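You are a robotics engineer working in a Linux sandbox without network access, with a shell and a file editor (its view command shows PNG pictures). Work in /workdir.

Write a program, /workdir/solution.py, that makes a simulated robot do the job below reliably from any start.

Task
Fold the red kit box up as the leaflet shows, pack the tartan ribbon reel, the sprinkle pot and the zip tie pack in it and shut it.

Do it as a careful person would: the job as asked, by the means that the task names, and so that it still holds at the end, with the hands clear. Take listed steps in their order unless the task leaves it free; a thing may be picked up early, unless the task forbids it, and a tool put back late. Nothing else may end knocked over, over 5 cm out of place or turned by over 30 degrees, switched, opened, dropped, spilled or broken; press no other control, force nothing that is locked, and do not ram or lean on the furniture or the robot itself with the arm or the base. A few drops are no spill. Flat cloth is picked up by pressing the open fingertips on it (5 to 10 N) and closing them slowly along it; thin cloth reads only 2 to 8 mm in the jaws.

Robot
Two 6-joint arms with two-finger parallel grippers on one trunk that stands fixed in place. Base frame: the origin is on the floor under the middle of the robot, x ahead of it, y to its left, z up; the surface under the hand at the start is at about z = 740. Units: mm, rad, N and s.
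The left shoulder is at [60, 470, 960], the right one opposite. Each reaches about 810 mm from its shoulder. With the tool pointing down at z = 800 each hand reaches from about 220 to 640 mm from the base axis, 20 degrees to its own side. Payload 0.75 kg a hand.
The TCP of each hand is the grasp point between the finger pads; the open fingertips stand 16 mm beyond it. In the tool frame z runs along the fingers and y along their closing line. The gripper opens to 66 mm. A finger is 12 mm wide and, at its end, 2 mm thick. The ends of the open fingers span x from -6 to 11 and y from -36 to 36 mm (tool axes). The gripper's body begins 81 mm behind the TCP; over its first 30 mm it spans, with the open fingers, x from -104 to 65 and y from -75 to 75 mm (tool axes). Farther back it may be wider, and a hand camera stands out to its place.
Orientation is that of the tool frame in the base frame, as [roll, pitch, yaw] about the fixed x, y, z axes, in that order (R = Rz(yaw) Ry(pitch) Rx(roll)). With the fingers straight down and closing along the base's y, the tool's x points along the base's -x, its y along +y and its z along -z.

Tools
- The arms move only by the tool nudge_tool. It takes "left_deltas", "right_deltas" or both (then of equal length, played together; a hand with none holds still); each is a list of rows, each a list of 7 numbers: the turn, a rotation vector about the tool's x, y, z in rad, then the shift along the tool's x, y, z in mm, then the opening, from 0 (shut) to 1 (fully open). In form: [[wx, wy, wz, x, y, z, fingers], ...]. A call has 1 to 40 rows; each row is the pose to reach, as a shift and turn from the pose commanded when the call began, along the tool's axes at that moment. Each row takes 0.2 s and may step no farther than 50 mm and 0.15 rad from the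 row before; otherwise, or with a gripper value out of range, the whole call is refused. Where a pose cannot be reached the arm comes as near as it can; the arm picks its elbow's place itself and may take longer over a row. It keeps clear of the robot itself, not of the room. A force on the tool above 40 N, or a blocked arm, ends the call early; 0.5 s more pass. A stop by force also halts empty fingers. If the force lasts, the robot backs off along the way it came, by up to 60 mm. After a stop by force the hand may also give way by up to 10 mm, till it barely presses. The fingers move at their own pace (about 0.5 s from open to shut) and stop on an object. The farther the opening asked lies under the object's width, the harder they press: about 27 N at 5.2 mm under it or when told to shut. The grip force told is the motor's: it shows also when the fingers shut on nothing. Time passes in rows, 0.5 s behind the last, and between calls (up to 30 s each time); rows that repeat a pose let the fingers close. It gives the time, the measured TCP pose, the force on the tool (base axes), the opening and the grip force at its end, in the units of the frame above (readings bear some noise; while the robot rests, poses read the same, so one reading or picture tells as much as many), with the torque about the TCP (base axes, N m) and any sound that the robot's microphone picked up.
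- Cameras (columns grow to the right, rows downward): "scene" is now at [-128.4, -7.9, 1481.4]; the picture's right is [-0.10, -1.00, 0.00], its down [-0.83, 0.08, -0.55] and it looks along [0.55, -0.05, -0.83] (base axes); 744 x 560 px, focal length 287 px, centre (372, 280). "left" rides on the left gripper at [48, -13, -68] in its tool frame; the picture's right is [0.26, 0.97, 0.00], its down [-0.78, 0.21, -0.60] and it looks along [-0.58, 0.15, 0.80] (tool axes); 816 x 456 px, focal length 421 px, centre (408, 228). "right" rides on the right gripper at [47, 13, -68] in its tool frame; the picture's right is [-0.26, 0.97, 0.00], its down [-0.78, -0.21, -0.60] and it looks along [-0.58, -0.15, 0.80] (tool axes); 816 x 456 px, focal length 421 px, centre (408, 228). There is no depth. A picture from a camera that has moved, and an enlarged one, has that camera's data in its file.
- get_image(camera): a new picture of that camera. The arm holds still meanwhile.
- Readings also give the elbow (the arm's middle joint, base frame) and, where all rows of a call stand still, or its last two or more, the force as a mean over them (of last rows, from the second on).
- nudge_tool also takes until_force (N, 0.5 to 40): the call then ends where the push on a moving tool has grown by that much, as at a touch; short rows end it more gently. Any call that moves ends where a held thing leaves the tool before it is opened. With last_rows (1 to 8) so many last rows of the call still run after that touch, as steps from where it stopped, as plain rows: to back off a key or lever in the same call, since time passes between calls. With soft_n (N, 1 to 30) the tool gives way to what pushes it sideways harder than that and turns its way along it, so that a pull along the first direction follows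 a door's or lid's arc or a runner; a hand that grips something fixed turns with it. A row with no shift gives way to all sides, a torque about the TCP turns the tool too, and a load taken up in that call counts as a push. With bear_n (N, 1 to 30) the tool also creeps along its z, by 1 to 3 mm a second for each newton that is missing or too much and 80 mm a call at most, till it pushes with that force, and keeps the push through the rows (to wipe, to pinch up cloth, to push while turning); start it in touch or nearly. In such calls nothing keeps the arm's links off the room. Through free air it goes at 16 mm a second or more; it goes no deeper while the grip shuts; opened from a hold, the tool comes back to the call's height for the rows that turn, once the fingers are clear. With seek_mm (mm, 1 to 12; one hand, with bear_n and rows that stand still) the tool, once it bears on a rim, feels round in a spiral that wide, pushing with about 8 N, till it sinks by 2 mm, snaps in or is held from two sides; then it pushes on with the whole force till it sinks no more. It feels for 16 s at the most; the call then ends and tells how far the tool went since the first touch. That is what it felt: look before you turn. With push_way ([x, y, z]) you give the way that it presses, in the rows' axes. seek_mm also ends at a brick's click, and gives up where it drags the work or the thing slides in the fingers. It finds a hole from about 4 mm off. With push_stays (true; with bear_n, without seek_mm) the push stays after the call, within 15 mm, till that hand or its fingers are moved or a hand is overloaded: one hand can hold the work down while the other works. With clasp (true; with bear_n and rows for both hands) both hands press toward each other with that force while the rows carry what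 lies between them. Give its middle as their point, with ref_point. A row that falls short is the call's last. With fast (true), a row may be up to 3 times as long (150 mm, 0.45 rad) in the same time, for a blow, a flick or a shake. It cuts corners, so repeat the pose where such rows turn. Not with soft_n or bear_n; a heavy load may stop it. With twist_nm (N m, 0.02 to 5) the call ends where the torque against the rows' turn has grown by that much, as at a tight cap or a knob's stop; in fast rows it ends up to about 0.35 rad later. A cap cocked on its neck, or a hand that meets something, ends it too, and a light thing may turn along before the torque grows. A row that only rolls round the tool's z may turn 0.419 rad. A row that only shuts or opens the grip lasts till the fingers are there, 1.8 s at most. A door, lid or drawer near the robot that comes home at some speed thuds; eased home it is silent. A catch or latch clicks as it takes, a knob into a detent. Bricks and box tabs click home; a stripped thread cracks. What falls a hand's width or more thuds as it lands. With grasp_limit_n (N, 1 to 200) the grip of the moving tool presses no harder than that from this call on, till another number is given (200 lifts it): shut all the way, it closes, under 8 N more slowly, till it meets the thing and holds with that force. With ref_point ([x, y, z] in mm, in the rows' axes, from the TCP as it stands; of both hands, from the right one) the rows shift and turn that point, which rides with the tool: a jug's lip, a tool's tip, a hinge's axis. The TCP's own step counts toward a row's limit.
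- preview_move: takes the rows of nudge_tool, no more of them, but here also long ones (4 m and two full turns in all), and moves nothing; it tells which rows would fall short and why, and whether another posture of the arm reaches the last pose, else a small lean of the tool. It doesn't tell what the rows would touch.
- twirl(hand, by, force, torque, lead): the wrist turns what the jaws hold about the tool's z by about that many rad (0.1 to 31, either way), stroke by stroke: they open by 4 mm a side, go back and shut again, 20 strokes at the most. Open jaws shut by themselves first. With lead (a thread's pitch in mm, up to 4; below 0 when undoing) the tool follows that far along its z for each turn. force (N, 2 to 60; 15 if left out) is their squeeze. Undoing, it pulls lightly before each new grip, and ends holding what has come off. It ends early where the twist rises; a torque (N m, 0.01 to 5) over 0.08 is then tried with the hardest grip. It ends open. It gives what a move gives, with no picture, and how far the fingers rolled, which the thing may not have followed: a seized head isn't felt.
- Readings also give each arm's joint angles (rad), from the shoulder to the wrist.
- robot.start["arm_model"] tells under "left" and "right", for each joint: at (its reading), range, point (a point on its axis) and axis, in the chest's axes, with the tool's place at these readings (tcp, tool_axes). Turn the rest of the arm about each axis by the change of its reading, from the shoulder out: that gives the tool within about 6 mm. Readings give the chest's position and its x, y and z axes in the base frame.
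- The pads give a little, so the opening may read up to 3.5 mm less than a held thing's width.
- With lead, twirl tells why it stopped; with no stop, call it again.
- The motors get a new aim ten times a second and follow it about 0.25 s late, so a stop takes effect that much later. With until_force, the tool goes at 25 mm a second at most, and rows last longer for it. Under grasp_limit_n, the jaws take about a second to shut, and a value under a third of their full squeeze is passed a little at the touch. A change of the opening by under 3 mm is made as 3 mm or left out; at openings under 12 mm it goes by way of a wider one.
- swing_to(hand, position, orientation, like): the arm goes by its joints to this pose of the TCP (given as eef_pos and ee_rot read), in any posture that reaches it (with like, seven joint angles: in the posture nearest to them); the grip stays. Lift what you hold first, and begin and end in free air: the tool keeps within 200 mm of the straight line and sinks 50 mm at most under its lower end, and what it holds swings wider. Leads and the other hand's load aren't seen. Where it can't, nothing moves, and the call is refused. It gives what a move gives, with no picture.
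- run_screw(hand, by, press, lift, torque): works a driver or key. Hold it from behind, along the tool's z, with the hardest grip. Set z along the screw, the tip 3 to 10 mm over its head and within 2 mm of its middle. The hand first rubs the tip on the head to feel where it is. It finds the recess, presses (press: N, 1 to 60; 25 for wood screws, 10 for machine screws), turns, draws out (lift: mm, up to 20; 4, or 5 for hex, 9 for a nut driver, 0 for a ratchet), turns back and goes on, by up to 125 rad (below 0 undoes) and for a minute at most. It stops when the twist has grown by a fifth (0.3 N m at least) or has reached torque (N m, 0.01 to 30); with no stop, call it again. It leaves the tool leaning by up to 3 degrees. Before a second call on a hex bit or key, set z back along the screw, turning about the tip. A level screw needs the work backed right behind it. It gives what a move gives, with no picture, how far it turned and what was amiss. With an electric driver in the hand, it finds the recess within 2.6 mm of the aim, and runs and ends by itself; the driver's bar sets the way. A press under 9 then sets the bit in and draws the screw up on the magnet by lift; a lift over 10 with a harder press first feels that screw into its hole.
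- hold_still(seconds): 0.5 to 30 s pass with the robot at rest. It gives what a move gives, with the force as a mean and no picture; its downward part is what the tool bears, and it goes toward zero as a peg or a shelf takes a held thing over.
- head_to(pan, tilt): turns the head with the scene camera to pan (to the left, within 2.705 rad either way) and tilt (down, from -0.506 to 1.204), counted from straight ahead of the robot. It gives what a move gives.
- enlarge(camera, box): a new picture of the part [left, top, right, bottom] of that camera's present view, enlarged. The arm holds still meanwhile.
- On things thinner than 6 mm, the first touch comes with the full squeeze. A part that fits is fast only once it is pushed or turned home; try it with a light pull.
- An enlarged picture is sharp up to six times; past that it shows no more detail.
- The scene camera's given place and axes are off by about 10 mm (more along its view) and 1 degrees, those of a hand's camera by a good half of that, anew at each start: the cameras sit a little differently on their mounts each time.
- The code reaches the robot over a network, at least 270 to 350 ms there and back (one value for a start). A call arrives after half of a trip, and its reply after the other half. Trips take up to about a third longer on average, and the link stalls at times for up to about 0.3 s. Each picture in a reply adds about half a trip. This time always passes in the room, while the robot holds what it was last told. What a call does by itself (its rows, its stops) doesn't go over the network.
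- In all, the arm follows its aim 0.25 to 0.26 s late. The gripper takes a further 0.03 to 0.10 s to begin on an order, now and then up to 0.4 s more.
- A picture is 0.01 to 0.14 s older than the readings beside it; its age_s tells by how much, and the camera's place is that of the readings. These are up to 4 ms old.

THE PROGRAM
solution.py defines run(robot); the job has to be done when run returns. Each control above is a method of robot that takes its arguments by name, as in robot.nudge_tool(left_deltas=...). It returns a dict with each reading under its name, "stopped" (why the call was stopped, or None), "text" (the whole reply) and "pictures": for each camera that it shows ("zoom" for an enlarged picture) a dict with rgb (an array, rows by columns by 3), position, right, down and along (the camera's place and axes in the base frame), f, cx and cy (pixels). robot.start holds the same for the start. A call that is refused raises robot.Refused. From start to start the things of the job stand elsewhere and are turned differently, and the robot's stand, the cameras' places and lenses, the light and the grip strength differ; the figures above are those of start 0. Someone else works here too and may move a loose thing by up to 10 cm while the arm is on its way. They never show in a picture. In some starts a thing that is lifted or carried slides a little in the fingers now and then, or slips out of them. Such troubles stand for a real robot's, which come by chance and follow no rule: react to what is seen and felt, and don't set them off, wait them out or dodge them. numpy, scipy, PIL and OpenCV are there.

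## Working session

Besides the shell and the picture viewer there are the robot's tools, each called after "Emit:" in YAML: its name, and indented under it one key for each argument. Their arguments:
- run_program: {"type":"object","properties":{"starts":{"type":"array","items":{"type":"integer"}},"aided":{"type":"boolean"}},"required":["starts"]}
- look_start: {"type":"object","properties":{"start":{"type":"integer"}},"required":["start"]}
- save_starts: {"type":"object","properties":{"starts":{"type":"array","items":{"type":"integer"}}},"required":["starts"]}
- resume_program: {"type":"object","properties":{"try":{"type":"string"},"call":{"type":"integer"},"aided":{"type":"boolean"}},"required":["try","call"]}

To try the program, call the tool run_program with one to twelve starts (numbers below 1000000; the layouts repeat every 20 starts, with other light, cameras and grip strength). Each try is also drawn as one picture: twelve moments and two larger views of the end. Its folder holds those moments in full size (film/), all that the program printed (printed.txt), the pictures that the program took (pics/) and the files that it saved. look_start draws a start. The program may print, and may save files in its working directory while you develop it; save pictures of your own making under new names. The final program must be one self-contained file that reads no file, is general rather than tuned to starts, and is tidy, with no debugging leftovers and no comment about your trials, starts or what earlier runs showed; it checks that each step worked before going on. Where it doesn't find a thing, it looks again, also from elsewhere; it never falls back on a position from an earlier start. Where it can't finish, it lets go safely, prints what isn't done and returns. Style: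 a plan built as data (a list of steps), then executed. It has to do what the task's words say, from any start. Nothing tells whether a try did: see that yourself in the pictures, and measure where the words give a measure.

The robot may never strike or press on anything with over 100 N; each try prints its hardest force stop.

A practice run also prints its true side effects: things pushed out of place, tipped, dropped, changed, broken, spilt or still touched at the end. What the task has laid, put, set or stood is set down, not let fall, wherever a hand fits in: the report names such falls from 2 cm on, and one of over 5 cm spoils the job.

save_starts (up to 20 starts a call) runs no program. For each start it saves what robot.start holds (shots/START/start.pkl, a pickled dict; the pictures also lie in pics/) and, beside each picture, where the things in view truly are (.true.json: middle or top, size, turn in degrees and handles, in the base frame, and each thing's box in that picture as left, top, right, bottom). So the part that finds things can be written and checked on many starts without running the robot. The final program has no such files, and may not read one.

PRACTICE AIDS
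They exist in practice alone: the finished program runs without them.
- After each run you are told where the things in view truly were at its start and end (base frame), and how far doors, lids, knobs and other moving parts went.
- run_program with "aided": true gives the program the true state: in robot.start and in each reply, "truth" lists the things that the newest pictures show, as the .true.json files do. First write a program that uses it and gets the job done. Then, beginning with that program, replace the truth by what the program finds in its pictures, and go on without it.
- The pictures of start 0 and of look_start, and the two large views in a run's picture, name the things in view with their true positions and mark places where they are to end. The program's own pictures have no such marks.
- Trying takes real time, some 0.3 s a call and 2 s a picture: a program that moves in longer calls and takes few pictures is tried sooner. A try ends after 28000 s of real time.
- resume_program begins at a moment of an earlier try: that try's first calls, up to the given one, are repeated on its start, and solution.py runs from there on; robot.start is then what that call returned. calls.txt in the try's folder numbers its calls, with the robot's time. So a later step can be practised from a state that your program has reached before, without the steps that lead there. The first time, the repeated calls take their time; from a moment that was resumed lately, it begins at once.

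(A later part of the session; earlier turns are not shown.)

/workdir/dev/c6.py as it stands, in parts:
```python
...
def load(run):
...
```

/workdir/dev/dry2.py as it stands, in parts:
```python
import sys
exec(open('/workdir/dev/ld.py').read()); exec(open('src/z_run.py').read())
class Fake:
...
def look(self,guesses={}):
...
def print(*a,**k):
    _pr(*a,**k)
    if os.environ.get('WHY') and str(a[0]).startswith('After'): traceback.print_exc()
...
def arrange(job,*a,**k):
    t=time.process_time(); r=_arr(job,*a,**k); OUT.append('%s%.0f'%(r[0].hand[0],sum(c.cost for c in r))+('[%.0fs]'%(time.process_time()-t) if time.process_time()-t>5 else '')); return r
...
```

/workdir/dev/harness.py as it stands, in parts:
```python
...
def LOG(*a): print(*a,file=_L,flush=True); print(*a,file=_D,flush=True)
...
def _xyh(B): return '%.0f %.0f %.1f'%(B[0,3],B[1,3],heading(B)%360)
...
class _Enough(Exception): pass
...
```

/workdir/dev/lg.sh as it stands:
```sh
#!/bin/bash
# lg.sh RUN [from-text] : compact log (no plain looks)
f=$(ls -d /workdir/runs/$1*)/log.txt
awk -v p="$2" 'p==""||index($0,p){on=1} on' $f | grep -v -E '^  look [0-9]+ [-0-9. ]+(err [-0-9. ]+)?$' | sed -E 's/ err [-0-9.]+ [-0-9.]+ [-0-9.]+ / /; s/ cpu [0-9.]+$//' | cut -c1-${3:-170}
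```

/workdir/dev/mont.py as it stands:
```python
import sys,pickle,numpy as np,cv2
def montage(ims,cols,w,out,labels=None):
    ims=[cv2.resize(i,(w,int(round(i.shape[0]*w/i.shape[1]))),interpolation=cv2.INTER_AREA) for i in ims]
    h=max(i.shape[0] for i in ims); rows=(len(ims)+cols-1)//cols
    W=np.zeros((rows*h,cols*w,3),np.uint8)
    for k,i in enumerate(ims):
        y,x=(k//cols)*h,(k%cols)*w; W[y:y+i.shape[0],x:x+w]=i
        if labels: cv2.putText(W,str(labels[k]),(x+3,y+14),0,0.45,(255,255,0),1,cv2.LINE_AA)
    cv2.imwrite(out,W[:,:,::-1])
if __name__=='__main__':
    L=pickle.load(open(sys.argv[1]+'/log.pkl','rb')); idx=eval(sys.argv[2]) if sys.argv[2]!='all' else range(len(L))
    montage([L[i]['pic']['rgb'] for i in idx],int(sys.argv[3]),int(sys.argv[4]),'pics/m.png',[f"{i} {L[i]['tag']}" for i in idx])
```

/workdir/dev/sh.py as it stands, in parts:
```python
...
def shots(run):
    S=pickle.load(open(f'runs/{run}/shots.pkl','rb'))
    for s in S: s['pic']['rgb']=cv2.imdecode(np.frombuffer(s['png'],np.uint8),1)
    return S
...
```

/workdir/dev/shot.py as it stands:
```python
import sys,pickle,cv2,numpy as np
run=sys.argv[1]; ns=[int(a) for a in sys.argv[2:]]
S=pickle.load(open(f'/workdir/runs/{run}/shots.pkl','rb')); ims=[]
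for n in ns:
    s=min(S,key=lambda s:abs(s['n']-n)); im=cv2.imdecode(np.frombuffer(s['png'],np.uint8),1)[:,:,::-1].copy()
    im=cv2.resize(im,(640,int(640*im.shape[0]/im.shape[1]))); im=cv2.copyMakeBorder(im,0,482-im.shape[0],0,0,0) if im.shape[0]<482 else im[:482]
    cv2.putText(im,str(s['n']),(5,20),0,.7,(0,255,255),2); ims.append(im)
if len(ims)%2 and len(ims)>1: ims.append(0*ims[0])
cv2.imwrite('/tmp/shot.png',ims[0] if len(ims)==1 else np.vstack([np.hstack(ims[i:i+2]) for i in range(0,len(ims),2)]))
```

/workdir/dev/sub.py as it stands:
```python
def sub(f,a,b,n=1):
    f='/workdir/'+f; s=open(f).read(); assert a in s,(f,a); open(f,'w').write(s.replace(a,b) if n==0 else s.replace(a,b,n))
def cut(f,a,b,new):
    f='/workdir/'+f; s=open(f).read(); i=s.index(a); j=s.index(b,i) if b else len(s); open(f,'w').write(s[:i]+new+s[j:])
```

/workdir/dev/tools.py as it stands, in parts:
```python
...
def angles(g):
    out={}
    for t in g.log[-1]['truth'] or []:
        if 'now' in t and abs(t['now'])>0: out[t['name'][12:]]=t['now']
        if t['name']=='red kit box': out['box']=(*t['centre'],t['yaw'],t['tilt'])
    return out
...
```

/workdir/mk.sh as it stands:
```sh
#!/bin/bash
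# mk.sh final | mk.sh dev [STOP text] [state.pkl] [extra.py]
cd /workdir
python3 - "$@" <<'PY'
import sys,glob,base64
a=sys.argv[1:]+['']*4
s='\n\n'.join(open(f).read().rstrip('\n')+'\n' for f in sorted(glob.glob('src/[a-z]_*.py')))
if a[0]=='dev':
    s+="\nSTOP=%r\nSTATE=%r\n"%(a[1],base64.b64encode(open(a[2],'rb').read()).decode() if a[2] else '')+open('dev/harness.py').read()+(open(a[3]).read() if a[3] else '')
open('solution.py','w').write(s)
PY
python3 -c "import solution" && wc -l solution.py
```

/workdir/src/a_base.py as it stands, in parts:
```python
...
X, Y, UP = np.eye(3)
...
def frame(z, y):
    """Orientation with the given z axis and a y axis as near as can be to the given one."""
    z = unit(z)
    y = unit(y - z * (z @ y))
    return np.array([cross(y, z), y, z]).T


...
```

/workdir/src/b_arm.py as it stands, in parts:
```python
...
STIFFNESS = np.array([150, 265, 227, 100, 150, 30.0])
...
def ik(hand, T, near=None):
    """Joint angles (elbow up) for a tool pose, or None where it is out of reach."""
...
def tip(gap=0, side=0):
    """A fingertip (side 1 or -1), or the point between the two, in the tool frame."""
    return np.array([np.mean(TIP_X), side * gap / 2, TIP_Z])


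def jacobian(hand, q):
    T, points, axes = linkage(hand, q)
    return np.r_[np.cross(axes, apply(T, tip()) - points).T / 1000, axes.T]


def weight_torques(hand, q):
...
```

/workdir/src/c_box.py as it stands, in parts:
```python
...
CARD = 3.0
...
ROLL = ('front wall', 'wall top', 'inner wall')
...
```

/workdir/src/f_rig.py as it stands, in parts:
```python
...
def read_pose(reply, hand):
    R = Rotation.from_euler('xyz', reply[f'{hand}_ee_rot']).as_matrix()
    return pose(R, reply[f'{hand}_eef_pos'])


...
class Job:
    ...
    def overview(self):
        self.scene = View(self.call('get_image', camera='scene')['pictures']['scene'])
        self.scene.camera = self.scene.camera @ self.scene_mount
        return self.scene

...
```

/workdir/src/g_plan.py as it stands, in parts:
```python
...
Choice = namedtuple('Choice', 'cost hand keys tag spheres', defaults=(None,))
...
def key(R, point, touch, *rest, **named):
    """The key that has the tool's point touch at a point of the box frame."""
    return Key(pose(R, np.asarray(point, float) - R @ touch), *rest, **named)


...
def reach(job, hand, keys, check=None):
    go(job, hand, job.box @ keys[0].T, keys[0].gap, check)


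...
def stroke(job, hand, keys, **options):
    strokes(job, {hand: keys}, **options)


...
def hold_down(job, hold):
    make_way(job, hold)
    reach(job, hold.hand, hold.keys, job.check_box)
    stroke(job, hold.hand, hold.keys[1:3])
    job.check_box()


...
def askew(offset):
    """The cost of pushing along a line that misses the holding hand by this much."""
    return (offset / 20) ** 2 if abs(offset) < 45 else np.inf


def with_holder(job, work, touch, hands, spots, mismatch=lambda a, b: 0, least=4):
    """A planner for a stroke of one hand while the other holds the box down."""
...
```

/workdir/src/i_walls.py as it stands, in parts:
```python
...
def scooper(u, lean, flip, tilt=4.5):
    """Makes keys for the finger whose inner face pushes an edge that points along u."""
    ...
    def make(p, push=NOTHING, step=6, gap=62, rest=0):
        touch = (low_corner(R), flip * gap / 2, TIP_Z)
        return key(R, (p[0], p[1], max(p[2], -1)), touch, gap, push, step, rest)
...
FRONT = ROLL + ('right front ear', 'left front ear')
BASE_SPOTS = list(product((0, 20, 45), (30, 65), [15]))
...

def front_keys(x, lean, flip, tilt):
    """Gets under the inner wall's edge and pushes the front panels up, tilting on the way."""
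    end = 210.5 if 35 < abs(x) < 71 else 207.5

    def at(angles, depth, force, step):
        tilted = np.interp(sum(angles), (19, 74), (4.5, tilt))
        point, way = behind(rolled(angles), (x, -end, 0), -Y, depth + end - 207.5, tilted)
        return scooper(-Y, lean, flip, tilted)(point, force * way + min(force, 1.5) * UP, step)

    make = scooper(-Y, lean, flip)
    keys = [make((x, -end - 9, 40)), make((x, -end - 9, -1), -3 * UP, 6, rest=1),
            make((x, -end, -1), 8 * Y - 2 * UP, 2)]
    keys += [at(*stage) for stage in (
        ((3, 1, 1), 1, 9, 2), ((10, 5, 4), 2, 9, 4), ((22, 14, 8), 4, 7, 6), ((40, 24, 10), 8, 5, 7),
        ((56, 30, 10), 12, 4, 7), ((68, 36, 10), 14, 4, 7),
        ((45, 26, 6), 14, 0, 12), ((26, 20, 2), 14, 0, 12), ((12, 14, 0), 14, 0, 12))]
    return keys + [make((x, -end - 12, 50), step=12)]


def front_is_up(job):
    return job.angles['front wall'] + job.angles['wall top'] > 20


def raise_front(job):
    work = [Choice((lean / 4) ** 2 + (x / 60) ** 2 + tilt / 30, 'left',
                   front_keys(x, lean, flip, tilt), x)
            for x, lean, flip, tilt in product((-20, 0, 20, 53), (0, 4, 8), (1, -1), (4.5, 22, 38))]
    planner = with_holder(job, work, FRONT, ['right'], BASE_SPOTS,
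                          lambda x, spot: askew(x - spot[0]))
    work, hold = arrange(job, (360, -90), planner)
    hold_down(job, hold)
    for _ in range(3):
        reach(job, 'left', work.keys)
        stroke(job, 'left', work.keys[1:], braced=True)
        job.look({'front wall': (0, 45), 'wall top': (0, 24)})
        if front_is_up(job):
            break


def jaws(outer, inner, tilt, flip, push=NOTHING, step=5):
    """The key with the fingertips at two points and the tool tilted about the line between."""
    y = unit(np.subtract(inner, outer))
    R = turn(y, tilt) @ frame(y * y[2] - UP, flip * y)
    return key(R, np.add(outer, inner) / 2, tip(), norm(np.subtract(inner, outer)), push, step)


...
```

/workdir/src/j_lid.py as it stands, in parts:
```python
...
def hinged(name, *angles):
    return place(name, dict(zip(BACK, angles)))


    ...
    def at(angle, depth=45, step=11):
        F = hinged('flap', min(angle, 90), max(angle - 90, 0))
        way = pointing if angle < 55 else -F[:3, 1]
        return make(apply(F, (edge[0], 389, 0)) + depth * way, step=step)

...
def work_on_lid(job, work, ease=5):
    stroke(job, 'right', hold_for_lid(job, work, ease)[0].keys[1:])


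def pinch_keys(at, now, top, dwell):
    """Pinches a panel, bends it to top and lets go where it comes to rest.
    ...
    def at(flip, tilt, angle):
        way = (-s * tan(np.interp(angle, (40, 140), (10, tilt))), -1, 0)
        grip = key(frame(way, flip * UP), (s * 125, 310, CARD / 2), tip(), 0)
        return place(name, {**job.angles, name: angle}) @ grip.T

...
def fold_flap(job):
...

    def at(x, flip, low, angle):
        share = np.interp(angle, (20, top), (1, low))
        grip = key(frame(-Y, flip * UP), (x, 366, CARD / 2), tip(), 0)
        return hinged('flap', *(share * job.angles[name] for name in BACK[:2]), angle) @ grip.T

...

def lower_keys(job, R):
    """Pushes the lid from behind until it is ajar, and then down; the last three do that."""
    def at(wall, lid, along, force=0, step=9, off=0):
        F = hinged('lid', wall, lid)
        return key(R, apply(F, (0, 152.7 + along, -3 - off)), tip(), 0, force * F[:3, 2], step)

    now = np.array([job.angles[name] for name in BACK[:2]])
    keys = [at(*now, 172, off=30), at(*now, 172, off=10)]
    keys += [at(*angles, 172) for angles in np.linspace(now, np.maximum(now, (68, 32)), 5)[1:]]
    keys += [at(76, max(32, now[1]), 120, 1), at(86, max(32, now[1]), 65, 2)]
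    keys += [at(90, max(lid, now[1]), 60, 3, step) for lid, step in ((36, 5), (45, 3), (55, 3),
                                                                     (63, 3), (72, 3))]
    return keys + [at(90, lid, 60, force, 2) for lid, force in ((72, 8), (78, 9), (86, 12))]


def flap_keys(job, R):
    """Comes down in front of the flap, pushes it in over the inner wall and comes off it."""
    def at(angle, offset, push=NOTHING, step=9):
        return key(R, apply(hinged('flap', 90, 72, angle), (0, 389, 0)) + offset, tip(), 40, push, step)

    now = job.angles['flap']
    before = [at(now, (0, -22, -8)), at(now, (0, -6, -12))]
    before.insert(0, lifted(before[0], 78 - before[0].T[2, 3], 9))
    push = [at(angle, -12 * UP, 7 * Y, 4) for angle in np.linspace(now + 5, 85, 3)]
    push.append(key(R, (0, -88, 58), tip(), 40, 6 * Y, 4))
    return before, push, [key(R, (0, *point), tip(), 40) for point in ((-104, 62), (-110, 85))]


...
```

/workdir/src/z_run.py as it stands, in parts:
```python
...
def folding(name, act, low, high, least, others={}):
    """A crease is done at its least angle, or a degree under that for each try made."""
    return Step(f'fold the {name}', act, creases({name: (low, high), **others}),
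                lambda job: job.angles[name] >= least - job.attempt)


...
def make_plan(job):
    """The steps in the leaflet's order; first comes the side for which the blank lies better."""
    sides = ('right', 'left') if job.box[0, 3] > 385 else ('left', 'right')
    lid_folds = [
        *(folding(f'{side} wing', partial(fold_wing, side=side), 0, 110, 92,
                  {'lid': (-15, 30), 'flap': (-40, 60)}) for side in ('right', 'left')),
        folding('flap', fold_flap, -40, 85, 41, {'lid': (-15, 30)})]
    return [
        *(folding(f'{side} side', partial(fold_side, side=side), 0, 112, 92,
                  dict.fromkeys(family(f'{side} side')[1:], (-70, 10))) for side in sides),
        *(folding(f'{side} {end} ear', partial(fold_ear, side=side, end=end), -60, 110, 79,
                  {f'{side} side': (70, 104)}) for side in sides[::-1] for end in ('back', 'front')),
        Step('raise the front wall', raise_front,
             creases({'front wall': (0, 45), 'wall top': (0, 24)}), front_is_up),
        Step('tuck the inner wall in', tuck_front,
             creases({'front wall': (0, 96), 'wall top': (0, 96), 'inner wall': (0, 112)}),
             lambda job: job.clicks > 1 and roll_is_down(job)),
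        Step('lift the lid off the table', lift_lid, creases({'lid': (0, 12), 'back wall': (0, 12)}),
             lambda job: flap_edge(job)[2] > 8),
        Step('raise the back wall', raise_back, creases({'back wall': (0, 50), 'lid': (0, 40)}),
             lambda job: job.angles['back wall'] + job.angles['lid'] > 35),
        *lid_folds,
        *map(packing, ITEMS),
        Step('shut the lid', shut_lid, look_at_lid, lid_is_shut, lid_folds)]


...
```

```bash
cd /workdir && awk '/RAISE THE FRONT WALL try 0/,/RAISE THE FRONT WALL try 1/' runs/083_start88/detail.txt | grep -E "nudg|look" | cut -c1-200 | sed -n 25,36p;  grep -E "plan|slide|RAISE" <(bash dev/lg.sh 083_start88 "RAISE THE FRONT" 120) | tail -12; echo; for s in 92 99 84 97 80 85 89 83 86; do echo -n "$s: "; awk '/RAISE THE FRONT WALL try 0/,/TUCK/' runs/083_start$s/log.txt | grep -E "plan|fw=" | sed -E 's/ err [-0-9.]+ [-0-9.]+ [-0-9.]+ / /; s/ cpu.*//; s/ [rl][bf]e\?[0-9/]+//g; s/look [0-9]+//' | tr '\n' ';' | cut -c1-230; echo; done;  awk '/RAISE THE FRONT WALL try 0/,/TUCK/' runs/083_start92/detail.txt | grep -E "nudg|look" | cut -c1-200 | tail -9
```

```text
229 nudg t591 | l40 at 21 -99 111 short -6 -90 -58 push 0 0 0 F 11 -16 1 gap 62 grip 0.0 | r40 at 20 27 3 short -2 -1 1 push 0 0 -15 F 2 5 22 gap 60 grip 0.5
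230 nudg t596 | l19 at 15 -189 52 short -0 -0 1 push 0 0 0 F -11 19 -4 gap 62 grip 0.0 | r19 at 20 27 3 short -2 -1 1 push 0 0 -15 F -3 1 19 gap 60 grip 0.0
  look 231 360 -244 176.0 err -2.6 -2.2 -0.4 fw=-0/1 wt?0/-0 lbe?101/88
232 nudg t598 | l2 at 14 -185 45 short 1 -1 -2 push 0 0 0 F 8 -13 2 gap 62 grip 0.0 | r0 at 21 27 3 short -2 -1 1 push 0 0 -15 F -2 -1 19 gap 60 grip 0.1
233 nudg t606 | l40 at 22 -98 112 short -6 -90 -58 push 0 0 0 F 10 -16 0 gap 62 grip 0.0 | r40 at 20 26 3 short -2 -1 1 push 0 0 -15 F 1 5 24 gap 60 grip 0.3
234 nudg t611 | l19 at 16 -189 51 short -0 1 2 push 0 0 0 F -7 10 -4 gap 62 grip 0.0 | r19 at 20 26 3 short -2 -1 1 push 0 0 -15 F -2 1 24 gap 60 grip 0.8
  look 235 360 -244 176.0 err -2.4 -2.2 -0.4 fw=-0/1 wt?0/-1 lbe?101/88
236 nudg t613 | l2 at 13 -185 44 short 2 -0 -1 push 0 0 0 F 11 -19 2 gap 62 grip 0.1 | r0 at 21 26 3 short -2 -1 1 push 0 0 -15 F -1 1 22 gap 60 grip 0.2
237 nudg t622 | l40 at 21 -98 111 short -6 -90 -58 push 0 0 0 F 10 -15 1 gap 62 grip 0.1 | r40 at 20 26 3 short -2 -1 1 push 0 0 -15 F -1 3 22 gap 60 grip 0.7
238 nudg t627 | l19 at 15 -189 51 short 0 0 2 push 0 0 0 F -7 12 -6 gap 62 grip 0.1 | r19 at 20 26 3 short -2 -1 1 push 0 0 -15 F -1 1 24 gap 60 grip 0.1
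  look 239 360 -244 175.9 err -2.4 -2.2 -0.4 fw=-0/1 wt?0/-1 lbe?101/88
  look 240 360 -244 175.9 err -2.4 -2.2 -0.4 fw=-0/1 wt?0/-1 lbe?101/88
RAISE THE FRONT WALL try 1 call 240 t 627
  slide 240 360 -244 175.9 -> 345 -246 180.0 ['l(55,-180)', 'r(-55,230)']
  plan 249 l 10.2 20 r 1.8 (20,30)
RAISE THE FRONT WALL try 2 call 267 t 704
  slide 267 358 -245 176.5 -> 345 -246 180.0 ['l(55,-180)', 'r(-55,230)']
  plan 276 l 10.1 20 r 1.8 (20,30)
RAISE THE FRONT WALL try 3 call 294 t 782
  slide 294 356 -246 176.7 -> 345 -246 180.0 ['l(55,-180)', 'r(-55,230)']
  plan 303 l 10.0 20 r 1.8 (20,30)
RAISE THE FRONT WALL try 4 call 321 t 859
  slide 321 354 -245 177.2 -> 345 -246 180.0 ['l(55,-180)', 'r(-55,230)']
  plan 330 l 9.9 20 r 1.9 (20,30)

92:   plan 207 l 4.3 20 r 1.4 (20,65);   364 -222 178.8 fw=-1/-0 wt=3/2;   364 -223 178.1 fw=32/33 wt=10/6;

99:   plan 235 l 3.2 53 r 1.2 (20,30);   360 -235 180.7 fw=0/1 wt=-0/-0;  plan 255 l 3.3 53 r 1.2 (20,30);   360 -235 180.7 fw=-0/0 wt=1/0;  plan 274 l 3.1 53 r 1.2 (20,30);   360 -234 180.8 fw=-0/1 wt=1/-0;  plan 293 l 3.1 53 r 1.2 (

84:   plan 193 l 2.4 0 r 0.2 (0,65);   344 -152 180.5 fw=35/35 wt?0/6;   344 -152 180.4 fw=35/35 wt?0/6;

97:   plan 205 l 1.9 20 r 0.5 (20,65);   360 -126 180.5 fw=-0/-0 wt?0/2;   361 -127 180.2 fw=36/35 wt?0/8;   362 -127 180.2 fw=35/35 wt=9/8;

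80:   plan 202 l 1.1 20 r 0.1 (20,65);   373 -65 180.0 fw=-1/-0 wt=4/4;   374 -66 179.9 fw=36/35 wt=6/9;   374 -66 179.9 fw=36/35 wt=6/9;

85:   plan 250 l 3.5 0 r 0.4 (0,65);   384 -126 180.0 fw=-2/-0 wt=6/5;   385 -127 179.9 fw=32/34 wt?6/10;   385 -127 179.9 fw=32/34 wt?6/10;

89:   plan 216 l 2.0 20 r 0.3 (20,65);   385 -115 179.4 fw=-1/0 wt?0/6 lfe=105/100;   386 -115 179.1 fw=34/34 wt?0/10 lfe=105/99;   386 -115 179.1 fw=34/34 wt=10/10 lfe=105/99;

83:   plan 188 l 3.6 0 r 0.2 (0,65);   362 -163 178.8 fw=-2/-0 wt?0/4;   363 -164 178.7 fw=34/34 wt=10/8;   363 -164 178.7 fw=33/34 wt?10/8;

86:   plan 179 l 2.4 20 r 0.9 (20,65);   356 -138 180.1 fw=-0/0 wt?0/4;   355 -138 180.1 fw=37/34 wt?0/9;

219 nudg t573 | l19 at 18 -190 55 short 2 1 -3 push 0 0 0 F -9 16 -4 gap 62 grip 0.0 | r19 at 20 62 2 short -2 -1 2 push 0 0 -15 F 3 3 21 gap 60 grip 0.1
  look 220 364 -222 178.5 err -4.8 -1.5 0.2 fw?-1/34 wt?3/6
221 nudg t575 | l2 at 17 -185 42 short 3 -0 0 push 0 0 0 F 11 -16 1 gap 62 grip 0.1 | r0 at 20 61 2 short -2 -1 2 push 0 0 -15 F 1 2 21 gap 60 grip 0.0
222 nudg t584 | l40 at 20 -101 110 short -0 -87 -57 push 0 0 0 F 10 -15 1 gap 62 grip 0.6 | r40 at 20 61 2 short -2 -1 2 push 0 0 -15 F 1 4 18 gap 60 grip 0.1
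223 nudg t588 | l19 at 19 -188 53 short 1 -1 -1 push 0 0 0 F -10 17 -4 gap 62 grip 0.0 | r19 at 20 61 2 short -3 -1 2 push 0 0 -15 F 0 4 23 gap 60 grip 0.1
  look 224 364 -223 178.1 err -5.2 -1.4 0.2 fw?-1/33 wt?3/6
  look 225 364 -223 178.2 err -5.2 -1.4 0.3 fw?-1/33 wt?3/6
226 nudg t597 | l28 at 58 -702 247 short 1 0 -2 push 0 0 0 F -9 -0 1 gap 62 grip 0.1 | r0 at 20 61 2 short -3 -1 2 push 0 0 -15 F -0 2 23 gap 60 grip 0.0
  look 227 364 -223 178.1 err -5.0 -1.2 0.3 fw=32/33 wt=10/6
```

```bash
cd /workdir && python3 - <<'E'
exec(open('dev/sub.py').read())
f='src/j_lid.py'
sub(f,"at(now, (0, -6, -12))]","at(now, (0, -6, -10))]")
sub(f,"push = [at(angle, -12 * UP, 7 * Y, 4)","push = [at(angle, -8 * UP, 7 * Y, 4)")
sub(f,"key(R, (0, -88, 58), tip(), 40, 6 * Y, 4)","key(R, (0, -87, 63), tip(), 40, 6 * Y, 4)")
sub(f,"((-104, 62), (-110, 85))","((-104, 66), (-110, 85))")
cut(f,"    def at(x, flip, low, angle):","def lower_keys(",'''    def at(x, flip, back, angle):
        lid = job.angles['lid'] - np.interp(angle, (20, top), (0, back))
        grip = key(frame(-Y, flip * UP), (x, 366, CARD / 2), tip(), 0)
        return hinged('flap', job.angles['back wall'], lid, angle) @ grip.T

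    work_on_lid(job, [
        Choice(back / 15 + abs(x) / 40, 'right',
               pinch_keys(partial(at, x, flip, back), job.angles['flap'], top, 0), None)
        for x, flip, back in product((0, -30, 30), (1, -1), (0, 12, 25, 40, 55))])


''')
f='src/z_run.py'
cut(f,"    lid_folds = [","    return [\n","""    standing = {'lid': (-15, 50), 'back wall': (10, 55)}
    lid_folds = [*(folding(f'{side} wing', partial(fold_wing, side=side), 0, 110, 92,
                           {**standing, 'flap': (-40, 60)}) for side in ('right', 'left')),
                 folding('flap', fold_flap, -40, 85, 35, standing)]
""")
f='src/i_walls.py'
sub(f,"def front_keys(x, lean, flip, tilt):","def front_keys(x, lean, flip, tilt, bite=9):")
sub(f,"make((x, -end, -1), 8 * Y - 2 * UP, 2)]","make((x, -end, -1), bite * (0.9 * Y - 0.25 * UP), 2)]")
sub(f,"((3, 1, 1), 1, 9, 2), ((10, 5, 4), 2, 9, 4), ((22, 14, 8), 4, 7, 6), ((40, 24, 10), 8, 5, 7),\n        ((56, 30, 10), 12, 4, 7), ((68, 36, 10), 14, 4, 7),",
 "((3, 1, 1), 1, bite, 2), ((10, 5, 4), 2, bite, 4), ((22, 14, 8), 4, 7, 6),\n        ((40, 24, 10), 8, 5, 7), ((56, 30, 10), 12, 4, 7), ((68, 36, 10), 14, 4, 7),")
cut(f,"def raise_front(job):","def jaws(",'''def raise_front(job):
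    work = [Choice((lean / 4) ** 2 + (x / 60) ** 2 + tilt / 30, 'left', front_keys(*tag), tag)
            for tag in product((-20, 0, 20, 53), (0, 4, 8), (1, -1), (4.5, 22, 38))
            for x, lean, _, tilt in [tag]]
    planner = with_holder(job, work, FRONT, ['right'], [(x, y, 19) for x, y, _ in BASE_SPOTS],
                          lambda tag, spot: askew(tag[0] - spot[0]))
    work, hold = arrange(job, (345, -90), planner)
    hold_down(job, hold)
    for bite in (11, 14, 18, 22):
        keys = front_keys(*work.tag, bite)
        reach(job, 'left', keys)
        stroke(job, 'left', keys[1:], braced=True)
        job.look({'front wall': (0, 45), 'wall top': (0, 24)})
        if front_is_up(job):
            break


''')
E
cat > dev/x_front.py <<'E'
def EXTRA(job):
    tag=(20,0,None,22)
    work = [Choice((lean / 4) ** 2 + (x / 60) ** 2 + tilt / 30, 'left', front_keys(*tag), tag)
            for tag in product((-20, 0, 20, 53), (0, 4, 8), (1, -1), (4.5, 22, 38))
            for x, lean, _, tilt in [tag]]
    planner = with_holder(job, work, FRONT, ['right'], [(x, y, 19) for x, y, _ in BASE_SPOTS],
                          lambda tag, spot: askew(tag[0] - spot[0]))
    c,work,hold=planner(job.box); LOG(c,work.tag,np.round(ik('left',job.box@work.keys[2].T),2).tolist())
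    hold_down(job,hold)
    for bite in (11,14,18,22):
        keys=front_keys(*work.tag,bite); reach(job,'left',keys); LOG('bite',bite)
        for k in keys[1:5]:
            stroke(job,'left',[k],braced=True); job.overview(); LOG('     ',[round(_TR['A'][n],1) for n in ROLL],_xyh(_TR['B']))
        stroke(job,'left',keys[5:],braced=True); job.look({'front wall': (0, 45), 'wall top': (0, 24)})
        if front_is_up(job): break
    raise _Enough()
E
./mk.sh dev "" runs/083_start88/state_240.pkl dev/x_front.py
```

```text
2361 solution.py
```

Emit:
resume_program:
  try: "083_start88"
  call: 240
  aided: true

```text
start 88: the program ran to its end; ended at 646 s after 14 calls; force stops 1, the hardest at 40 N; side effects: kit box is still touched; picture: runs/084_start88/film.png
truly, at the start (base frame, mm): red kit box middle [327.0, -245.0, 741.0], turned -177.0 degrees; tartan ribbon reel middle [508.0, 108.0, 756.0], turned 100.0 degrees; red kit box inside top [328.0, -247.0, 743.0], turned -177.0 degrees; sprinkle pot middle [424.0, 93.0, 757.0], turned 100.0 degrees; zip tie pack middle [340.0, 78.0, 754.0], turned 100.0 degrees; red kit box left side middle [449.0, -238.0, 741.0], turned to 0.0 degrees (shut 90.0, open 0.0); red kit box front wall middle [321.0, -118.0, 741.0], turned to -0.0 degrees (shut 90.0, open 0.0); red kit box left front ear middle [442.0, -111.0, 741.0], turned to -0.0 degrees (shut 90.0, open 0.0); red kit box wall top middle [319.0, -89.0, 741.0], turned to -0.0 degrees (shut 90.0, open 0.0); red kit box inner wall middle [317.0, -61.0, 741.0], turned to 0.0 degrees (shut 90.0, open 0.0); red kit box back wall middle [334.0, -372.0, 741.0], turned to -0.0 degrees (shut 90.0, open 0.0); red kit box right side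 middle [205.0, -252.0, 741.0], turned to 0.0 degrees (shut 90.0, open 0.0); trims tray middle [419.0, 92.0, 746.0], turned 100.0 degrees; red kit box left back ear middle [456.0, -365.0, 741.0], turned to 0.0 degrees (shut 90.0, open 0.0); leaflet middle [652.0, -277.0, 873.0], turned -84.0 degrees; red kit box right back ear middle [213.0, -378.0, 741.0], turned to 0.0 degrees (shut 90.0, open 0.0)
truly, at the end (base frame, mm): red kit box middle [362.0, -242.0, 741.0], turned 176.0 degrees; tartan ribbon reel middle [508.0, 108.0, 756.0], turned 100.0 degrees; red kit box inside top [362.0, -244.0, 743.0], turned 176.0 degrees; sprinkle pot middle [424.0, 93.0, 757.0], turned 100.0 degrees; zip tie pack middle [340.0, 78.0, 754.0], turned 100.0 degrees; red kit box inner wall middle [374.0, -58.0, 743.0], turned to 0.1 degrees (shut 90.0, open 0.0); red kit box wall top middle [372.0, -87.0, 742.0], turned to 0.1 degrees (shut 90.0, open 0.0); red kit box front wall middle [371.0, -115.0, 742.0], turned to 0.7 degrees (shut 90.0, open 0.0); red kit box right side middle [265.0, -236.0, 767.0], turned to 86.8 degrees (shut 90.0, open 0.0); red kit box right back ear middle [287.0, -339.0, 769.0], turned to 84.6 degrees (shut 90.0, open 0.0); red kit box right front ear middle [300.0, -138.0, 769.0], turned to 85.5 degrees (shut 90.0, open 0.0); red kit box back wall middle [354.0, -369.0, 741.0], turned to 0.0 degrees (shut 90.0, open 0.0); red kit box left back ear middle [423.0, -346.0, 766.0], turned to 87.9 degrees (shut 90.0, open 0.0); red kit box left front ear middle [435.0, -146.0, 766.0], turned to 84.5 degrees (shut 90.0, open 0.0); red kit box left side middle [458.0, -248.0, 767.0], turned to 91.5 degrees (shut 90.0, open 0.0); trims tray middle [419.0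, 92.0, 746.0], turned 100.0 degrees
truly, parts that move: red kit box left side turns from 90 (shut) to 0 (open) degrees: 0 at the start, 0 to 162.7 on the way, 91.5 at the end; red kit box front wall turns from 90 (shut) to 0 (open) degrees: -0 at the start, -0 to 3.4 on the way, 0.7 at the end; red kit box left front ear turns from 90 (shut) to 0 (open) degrees: -0 at the start, -78.8 to 142.4 on the way, 84.5 at the end; red kit box wall top turns from 90 (shut) to 0 (open) degrees: -0 at the start, -0.7 to 3.5 on the way, 0.1 at the end; red kit box inner wall turns from 90 (shut) to 0 (open) degrees: 0 at the start, -0.7 to 2.8 on the way, 0.1 at the end; red kit box back wall turns from 90 (shut) to 0 (open) degrees: -0 at the start, -0.1 to -0 on the way, 0 at the end; red kit box right side turns from 90 (shut) to 0 (open) degrees: 0 at the start, 0 to 154.6 on the way, 86.8 at the end; red kit box left back ear turns from 90 (shut) to 0 (open) degrees: 0 at the start, -78.8 to 153.4 on the way, 87.9 at the end
braced=True); job.look({'front wall': (0, 45), 'wall top': (0, 24)})
    ~~~~~~^^^^^^^^^^^^^^^^^^^^^^^^^^^^^^^^^
  File "solution.py", line 1051, in stroke
    strokes(job, {hand: keys}, **options)
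    ~~~~~~~^^^^^^^^^^^^^^^^^^^^^^^^^^^^^^
  File "solution.py", line 1046, in strokes
    job.play({hand: [path[int(np.ceil((k + 1) * len(path) / n)) - 1] for k in range(n)]
    ~~~~~~~~^^^^^^^^^^^^^^^^^^^^^^^^^^^^^^^^^^^^^^^^^^^^^^^^^^^^^^^^^^^^^^^^^^^^^^^^^^^
              for hand, path in paths.items()}, **options)
              ^^^^^^^^^^^^^^^^^^^^^^^^^^^^^^^^^^^^^^^^^^^^
  File "solution.py", line 794, in play
    raise Stuck(f'a move ended early ({self.reply["stopped"] or "out of reach"})')
<run_path>.Stuck: a move ended early (stopped in row 3 (left hand): the force on the tool passed its limit at 40 N (the readings are from after the stop); the commanded pose is now the measured one)
```

```bash
cd /workdir && sed -E 's/\| r[0-9]+ at [^|]*//' runs/084_start88/detail.txt | cut -c1-130 | head -70
```

```text
12.160618926942247 (20, 8, 1, 38) [1.09, 1.12, 0.72, -0.08, 1.16, 1.04]
241 nudg t630 
242 nudg t631 
243 nudg t633 
  look 244 360 -245 175.9 err -2.3 -2.4 -0.3 lbe?101/88
245 nudg t635 | l2 at 15 -184 43 short 0 -2 0 push 0 0 0 F 10 -18 1 gap 62 grip 0.0 
bite 11
246 nudg t637 | l8 at 18 -187 2 short -2 1 -0 push 0 0 -3 F 2 -2 12 gap 62 grip 1.7 
      [0.9, -0.6, -0.7] 362 -242 176.3
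248 nudg t640 | l5 at 18 -175 3 short -2 -1 -1 push 0 10 -3 F 15 -32 6 gap 64 grip 6.3 
      [0.9, -0.6, -0.7] 362 -242 176.3
250 nudg t642 | l4 at 18 -175 3 short -2 -1 6 push -0 11 2 F -3 -5 -8 gap 64 grip 5.4 
      [1.2, -0.0, -0.4] 362 -242 176.3
252 nudg t644 | l5 at 18 -175 13 short -2 1 14 push -0 11 2 F -5 -3 -9 gap 64 grip 5.1 
      [3.4, 3.5, 2.8] 362 -243 176.3
   # 254 ['stopped in row 3 (left hand): the force on the tool passed its limit at 40 N (the readings are from after the stop); th
254 nudg t646 | l37 at 17 -177 7 short -2 -12 46 push 0 0 0 F 10 -17 2 gap 62 grip 0.1 
  !! 254 braced=True); job.look({'front wall': (0, 45), 'wall top': (0, 24)})
    ~~~~~~^^^^^^^^^^^^^^^^^^^^^^^^^^^^^^^^^
  File "solution.py", line 1051, in stroke
    strokes(job, {hand: keys}, **options)
    ~~~~~~~^^^^^^^^^^^^^^^^^^^^^^^^^^^^^^
  File "solution.py", line 1046, in strokes
    job.play({hand: [path[int(np.ceil((k + 1) * len(path) / n)) - 1] for k in range(n)]
    ~~~~~~~~^^^^^^^^^^^^^^^^^^^^^^^^^^^^^^^^^^^^^^^^^^^^^^^^^^^^^^^^^^^^^^^^^^^^^^^^^^^
              for hand, path in paths.items()}, **options)
              ^^^^^^^^^^^^^^^^^^^^^^^^^^^^^^^^^^^^^^^^^^^^
  File "solution.py", line 794, in play
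    raise Stuck(f'a move ended early ({self.reply["stopped"] or "out of reach"})')
<run_path>.Stuck: a move ended early (stopped in row 3 (left hand): the force on the tool passed its limit at 40 N (the readings a

END 254 t 646 cpu 2
```

```bash
cd /workdir && python3 - <<'E'
exec(open('dev/sub.py').read())
f='src/i_walls.py'
sub(f,"def front_keys(x, lean, flip, tilt, bite=9):","def front_keys(x, lean, flip, tilts, bite=9):")
sub(f,"(19, 74), (4.5, tilt))","(19, 74), tilts)")
sub(f,"make = scooper(-Y, lean, flip)\n    keys = [make((x, -end - 9, 40))","make = scooper(-Y, lean, flip, tilts[0])\n    keys = [make((x, -end - 9, 40))")
E
cat > dev/x_front.py <<'E'
def EXTRA(job):
    work = [Choice((lean / 4) ** 2 + (x / 60) ** 2, 'left', front_keys(*tag), tag)
            for tag in product((-20, 0, 20), (0, 4, 8), (1, -1), [(20,38)])
            for x, lean, _, tilt in [tag]]
    planner = with_holder(job, work, FRONT, ['right'], [(x, y, 19) for x, y, _ in BASE_SPOTS],
                          lambda tag, spot: askew(tag[0] - spot[0]))
    c,work,hold=planner(job.box); LOG(c,work.tag,np.round(ik('left',job.box@work.keys[2].T),2).tolist())
    hold_down(job,hold)
    for bite in (11,14,18):
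        keys=front_keys(*work.tag,bite); reach(job,'left',keys); LOG('bite',bite)
        for k in keys[1:7]:
            stroke(job,'left',[k],braced=True); job.overview(); LOG('     ',[round(_TR['A'][n],1) for n in ROLL],_xyh(_TR['B']))
        stroke(job,'left',keys[7:],braced=True); job.look({'front wall': (0, 45), 'wall top': (0, 24)})
        if _TR['A']['front wall']>20: break
    raise _Enough()
E
./mk.sh dev "" runs/083_start88/state_240.pkl dev/x_front.py
```

```text
2360 solution.py
```

Emit:
resume_program:
  try: "083_start88"
  call: 240
  aided: true

```text
start 88: the program ran to its end; ended at 653 s after 16 calls; force stops 1, the hardest at 40 N; side effects: kit box is still touched; kit box inner is still touched; picture: runs/085_start88/film.png
truly, at the start (base frame, mm): red kit box middle [327.0, -245.0, 741.0], turned -177.0 degrees; tartan ribbon reel middle [508.0, 108.0, 756.0], turned 100.0 degrees; red kit box inside top [328.0, -247.0, 743.0], turned -177.0 degrees; sprinkle pot middle [424.0, 93.0, 757.0], turned 100.0 degrees; zip tie pack middle [340.0, 78.0, 754.0], turned 100.0 degrees; red kit box left side middle [449.0, -238.0, 741.0], turned to 0.0 degrees (shut 90.0, open 0.0); red kit box front wall middle [321.0, -118.0, 741.0], turned to -0.0 degrees (shut 90.0, open 0.0); red kit box left front ear middle [442.0, -111.0, 741.0], turned to -0.0 degrees (shut 90.0, open 0.0); red kit box wall top middle [319.0, -89.0, 741.0], turned to -0.0 degrees (shut 90.0, open 0.0); red kit box inner wall middle [317.0, -61.0, 741.0], turned to 0.0 degrees (shut 90.0, open 0.0); red kit box back wall middle [334.0, -372.0, 741.0], turned to -0.0 degrees (shut 90.0, open 0.0); red kit box right side middle [205.0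, -252.0, 741.0], turned to 0.0 degrees (shut 90.0, open 0.0); trims tray middle [419.0, 92.0, 746.0], turned 100.0 degrees; red kit box left back ear middle [456.0, -365.0, 741.0], turned to 0.0 degrees (shut 90.0, open 0.0); leaflet middle [652.0, -277.0, 873.0], turned -84.0 degrees; red kit box right back ear middle [213.0, -378.0, 741.0], turned to 0.0 degrees (shut 90.0, open 0.0)
truly, at the end (base frame, mm): red kit box middle [362.0, -243.0, 741.0], turned 176.0 degrees; tartan ribbon reel middle [508.0, 108.0, 756.0], turned 100.0 degrees; red kit box inside top [362.0, -244.0, 743.0], turned 176.0 degrees; sprinkle pot middle [424.0, 93.0, 757.0], turned 100.0 degrees; zip tie pack middle [340.0, 78.0, 754.0], turned 100.0 degrees; red kit box inner wall middle [374.0, -59.0, 742.0], turned to 0.2 degrees (shut 90.0, open 0.0); red kit box wall top middle [372.0, -87.0, 742.0], turned to 0.3 degrees (shut 90.0, open 0.0); red kit box back wall middle [353.0, -370.0, 741.0], turned to 0.0 degrees (shut 90.0, open 0.0); red kit box front wall middle [370.0, -116.0, 742.0], turned to 0.3 degrees (shut 90.0, open 0.0); red kit box left back ear middle [422.0, -346.0, 766.0], turned to 87.9 degrees (shut 90.0, open 0.0); red kit box right back ear middle [286.0, -339.0, 769.0], turned to 84.6 degrees (shut 90.0, open 0.0); red kit box left front ear middle [435.0, -146.0, 766.0], turned to 84.5 degrees (shut 90.0, open 0.0); red kit box right front ear middle [300.0, -138.0, 769.0], turned to 85.5 degrees (shut 90.0, open 0.0); red kit box left side middle [458.0, -249.0, 767.0], turned to 91.5 degrees (shut 90.0, open 0.0); red kit box right side middle [264.0, -236.0, 767.0], turned to 86.8 degrees (shut 90.0, open 0.0); trims tray middle [419.0, 92.0, 746.0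], turned 100.0 degrees
truly, parts that move: red kit box left side turns from 90 (shut) to 0 (open) degrees: 0 at the start, 0 to 91.5 on the way, 91.5 at the end; red kit box front wall turns from 90 (shut) to 0 (open) degrees: -0 at the start, -0 to 2.4 on the way, 0.3 at the end; red kit box left front ear turns from 90 (shut) to 0 (open) degrees: -0 at the start, -0 to 84.5 on the way, 84.5 at the end; red kit box wall top turns from 90 (shut) to 0 (open) degrees: -0 at the start, -0.6 to 4.3 on the way, 0.3 at the end; red kit box inner wall turns from 90 (shut) to 0 (open) degrees: 0 at the start, -0.7 to 3.7 on the way, 0.2 at the end; red kit box back wall turns from 90 (shut) to 0 (open) degrees: -0 at the start, -0 to -0 on the way, 0 at the end; red kit box right side turns from 90 (shut) to 0 (open) degrees: 0 at the start, 0 to 86.8 on the way, 86.8 at the end; red kit box left back ear turns from 90 (shut) to 0 (open) degrees: 0 at the start, 0 to 87.9 on the way, 87.9 at the end
rview(); LOG('     ',[round(_TR['A'][n],1) for n in ROLL],_xyh(_TR['B']))
    ~~~~~~^^^^^^^^^^^^^^^^^^^^^^^^^^^^
  File "solution.py", line 1051, in stroke
    strokes(job, {hand: keys}, **options)
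    ~~~~~~~^^^^^^^^^^^^^^^^^^^^^^^^^^^^^^
  File "solution.py", line 1046, in strokes
    job.play({hand: [path[int(np.ceil((k + 1) * len(path) / n)) - 1] for k in range(n)]
    ~~~~~~~~^^^^^^^^^^^^^^^^^^^^^^^^^^^^^^^^^^^^^^^^^^^^^^^^^^^^^^^^^^^^^^^^^^^^^^^^^^^
              for hand, path in paths.items()}, **options)
              ^^^^^^^^^^^^^^^^^^^^^^^^^^^^^^^^^^^^^^^^^^^^
  File "solution.py", line 794, in play
    raise Stuck(f'a move ended early ({self.reply["stopped"] or "out of reach"})')
<run_path>.Stuck: a move ended early (stopped in row 5 (left hand): the force on the tool passed its limit at 40 N (the readings are from after the stop); the commanded pose is now the measured one)
```

```bash
cd /workdir && sed -E 's/\| r[0-9]+ at [^|]*//' runs/085_start88/detail.txt | cut -c1-110 | grep -v -E "^[0-9]+ nudg t[0-9]+ $" | paste -sd' ' | sed -E 's/ ([0-9]+ nudg|look|bite)/\n\1/g' | tr -s ' ' | head -50
```

```text
8.042312307561904 (0, 4, 1, (20, 38)) [0.98, 0.99, 1.0, 0.21, 0.84, 0.78] 
look 243 360 -245 175.9 err -2.4 -2.4 -0.3 lbe?101/88 
look 246 360 -245 175.9 err -2.4 -2.3 -0.3 lbe?101/88
247 nudg t641 | l6 at -4 -189 44 short -0 1 7 push 0 0 0 F -5 7 2 gap 62 grip 0.0 
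bite 11
248 nudg t644 | l8 at -3 -190 11 short -1 3 -1 push 0 0 -3 F 8 -11 14 gap 62 grip 1.9 [0.9, -0.6, -0.7] 362 -242 176.3
250 nudg t646 | l5 at -2 -177 11 short -2 -1 -1 push -0 10 -3 F 9 -22 8 gap 64 grip 4.3 [0.9, -0.6, -0.7] 362 -242 176.3
252 nudg t648 | l4 at -2 -177 14 short -2 -1 3 push -0 11 4 F 1 -15 -9 gap 64 grip 6.7 [2.3, 0.2, -0.4] 362 -243 176.2
254 nudg t651 | l5 at -2 -176 22 short -2 1 14 push -0 11 4 F -6 -3 -10 gap 64 grip 5.8 [2.4, 4.3, 3.7] 362 -243 176.2 # 256 ['stopped in row 5 (left hand): the force on the tool passed its limit at 40 N (the readings are from
256 nudg t653 | l6 at -3 -179 13 short -1 18 56 push 0 6 4 F 7 -11 -0 gap 62 grip 0.1 !! 256 rview(); LOG(' ',[round(_TR['A'][n],1) for n in ROLL],_xyh(_TR['B'])) ~~~~~~^^^^^^^^^^^^^^^^^^^^^^^^^^^^ File "solution.py", line 1051, in stroke strokes(job, {hand: keys}, **options) ~~~~~~~^^^^^^^^^^^^^^^^^^^^^^^^^^^^^^ File "solution.py", line 1046, in strokes job.play({hand: [path[int(np.ceil((k + 1) * len(path) / n)) - 1] for k in range(n)] ~~~~~~~~^^^^^^^^^^^^^^^^^^^^^^^^^^^^^^^^^^^^^^^^^^^^^^^^^^^^^^^^^^^^^^^^^^^^^^^^^^^ for hand, path in paths.items()}, **options) ^^^^^^^^^^^^^^^^^^^^^^^^^^^^^^^^^^^^^^^^^^^^ File "solution.py", line 794, in play raise Stuck(f'a move ended early ({self.reply["stopped"] or "out of reach"})') <run_path>.Stuck: a move ended early (stopped in row 5 (left hand): the force on the tool passed its limit at END 256 t 653 cpu 1
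```

```bash
cd /workdir && cat > /tmp/q.py <<'E'
exec(open('/workdir/dev/ld.py').read())
np.set_printoptions(suppress=True,precision=1,linewidth=200)
for run in sys.argv[1:]:
  for s in pickle.load(open(f'/workdir/runs/{run}/shots.pkl','rb')):
    if s['zoom']: continue
    a=s['arms']['left']; r=s['reply']; q=ik('left',read_pose(r,'left')); c=ik('left',a['command']); load=weight_torques('left',a['q'])
    print(s['n'],'goal-q',(a['q']-q)*1e3,'cmd-q',(c-q)*1e3,'way',a['way'],'spring',jacobian('left',a['q'])[:3].T@a['push']/STIFFNESS*1e3,'load',load[1:3])
E
python3 /tmp/q.py 084_start88 085_start88; python3 dev/shot.py 085_start88 255 >/dev/null; python3 - <<'E'
import pickle
S=pickle.load(open('/workdir/runs/085_start88/shots.pkl','rb'))
print([(t['name'][12:],t.get('now'),t['centre']) for t in S[-1]['truth'] if 'kit box' in t['name']])
E
```

```text
247 goal-q [ -4.    0.5   0.4   5.3 -12.5  -6. ] cmd-q [ -1.   -0.4   5.8   1.7 -17.6  -2.7] way [ 1.   1.   0.9 -1.  -1.   1. ] spring [ 0.   6.8  4.1  0.5  0.5 -0. ] load [10.9  4.2]
249 goal-q [ -4.4  -4.9  12.5  -0.1 -13.5  -2.1] cmd-q [ 20.9 -13.4  -8.9   7.4 -21.    1.9] way [ 1.   1.  -1.  -0.6  1.   1. ] spring [ 22.3  -0.5  -7.   10.5 -11.8   0.7] load [11.1  4.3]
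251 goal-q [ -5.  -16.6  12.7   2.9  -2.1  -5.5] cmd-q [ 22.8 -82.6 -15.7  11.7 -11.7  -3.8] way [ 1.  -1.  -1.  -0.3  1.   0.3] spring [ 24.8 -10.8 -14.   10.9 -13.9   0.8] load [11.1  4.3]
253 goal-q [ -3.1 -27.6   8.2   3.4   4.2   0.2] cmd-q [ 24.7 -93.1 -19.7  14.9  -5.3  -1.8] way [ 1.  -1.  -1.   0.5  1.  -0.9] spring [ 24.8 -10.2 -13.4  11.2 -13.9   0.8] load [11.1  4.3]
249 goal-q [  3.    5.2  -5.2  -3.2 -12.4  -0.3] cmd-q [  0.    5.1  -0.7  -0.6 -17.5  -3.6] way [-1.   1.   0.8  1.  -1.  -1. ] spring [ 0.   6.9  4.4 -0.9  1.2 -0.1] load [10.6  4.1]
251 goal-q [ -4.2  -0.3   5.5   3.1 -10.2  -5.4] cmd-q [ 22.3  -7.3 -15.8  10.7 -15.1  -1.5] way [ 1.  1. -1. -1.  1.  1.] spring [23.5  0.3 -7.1 10.  -8.5  0.6] load [10.7  4.2]
253 goal-q [ -4.9 -11.4  13.9   7.2 -10.8  -5.9] cmd-q [ 23.2 -81.9 -18.8  17.9 -19.1  -1.8] way [ 1. -1. -1. -1.  1.  1.] spring [ 25.2 -16.8 -18.4  13.1 -12.    0.8] load [10.7  4.2]
255 goal-q [ -1.4 -29.4  14.6   2.3  -5.5   4.3] cmd-q [ 26.8 -99.5 -17.9  13.2 -14.    8.4] way [ 1. -1. -1. -1.  1.  1.] spring [ 25.2 -16.3 -18.1  13.4 -12.2   0.8] load [10.7  4.3]Traceback (most recent call last):
  File "<stdin>", line 3, in <module>
KeyError: 'centre'
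```

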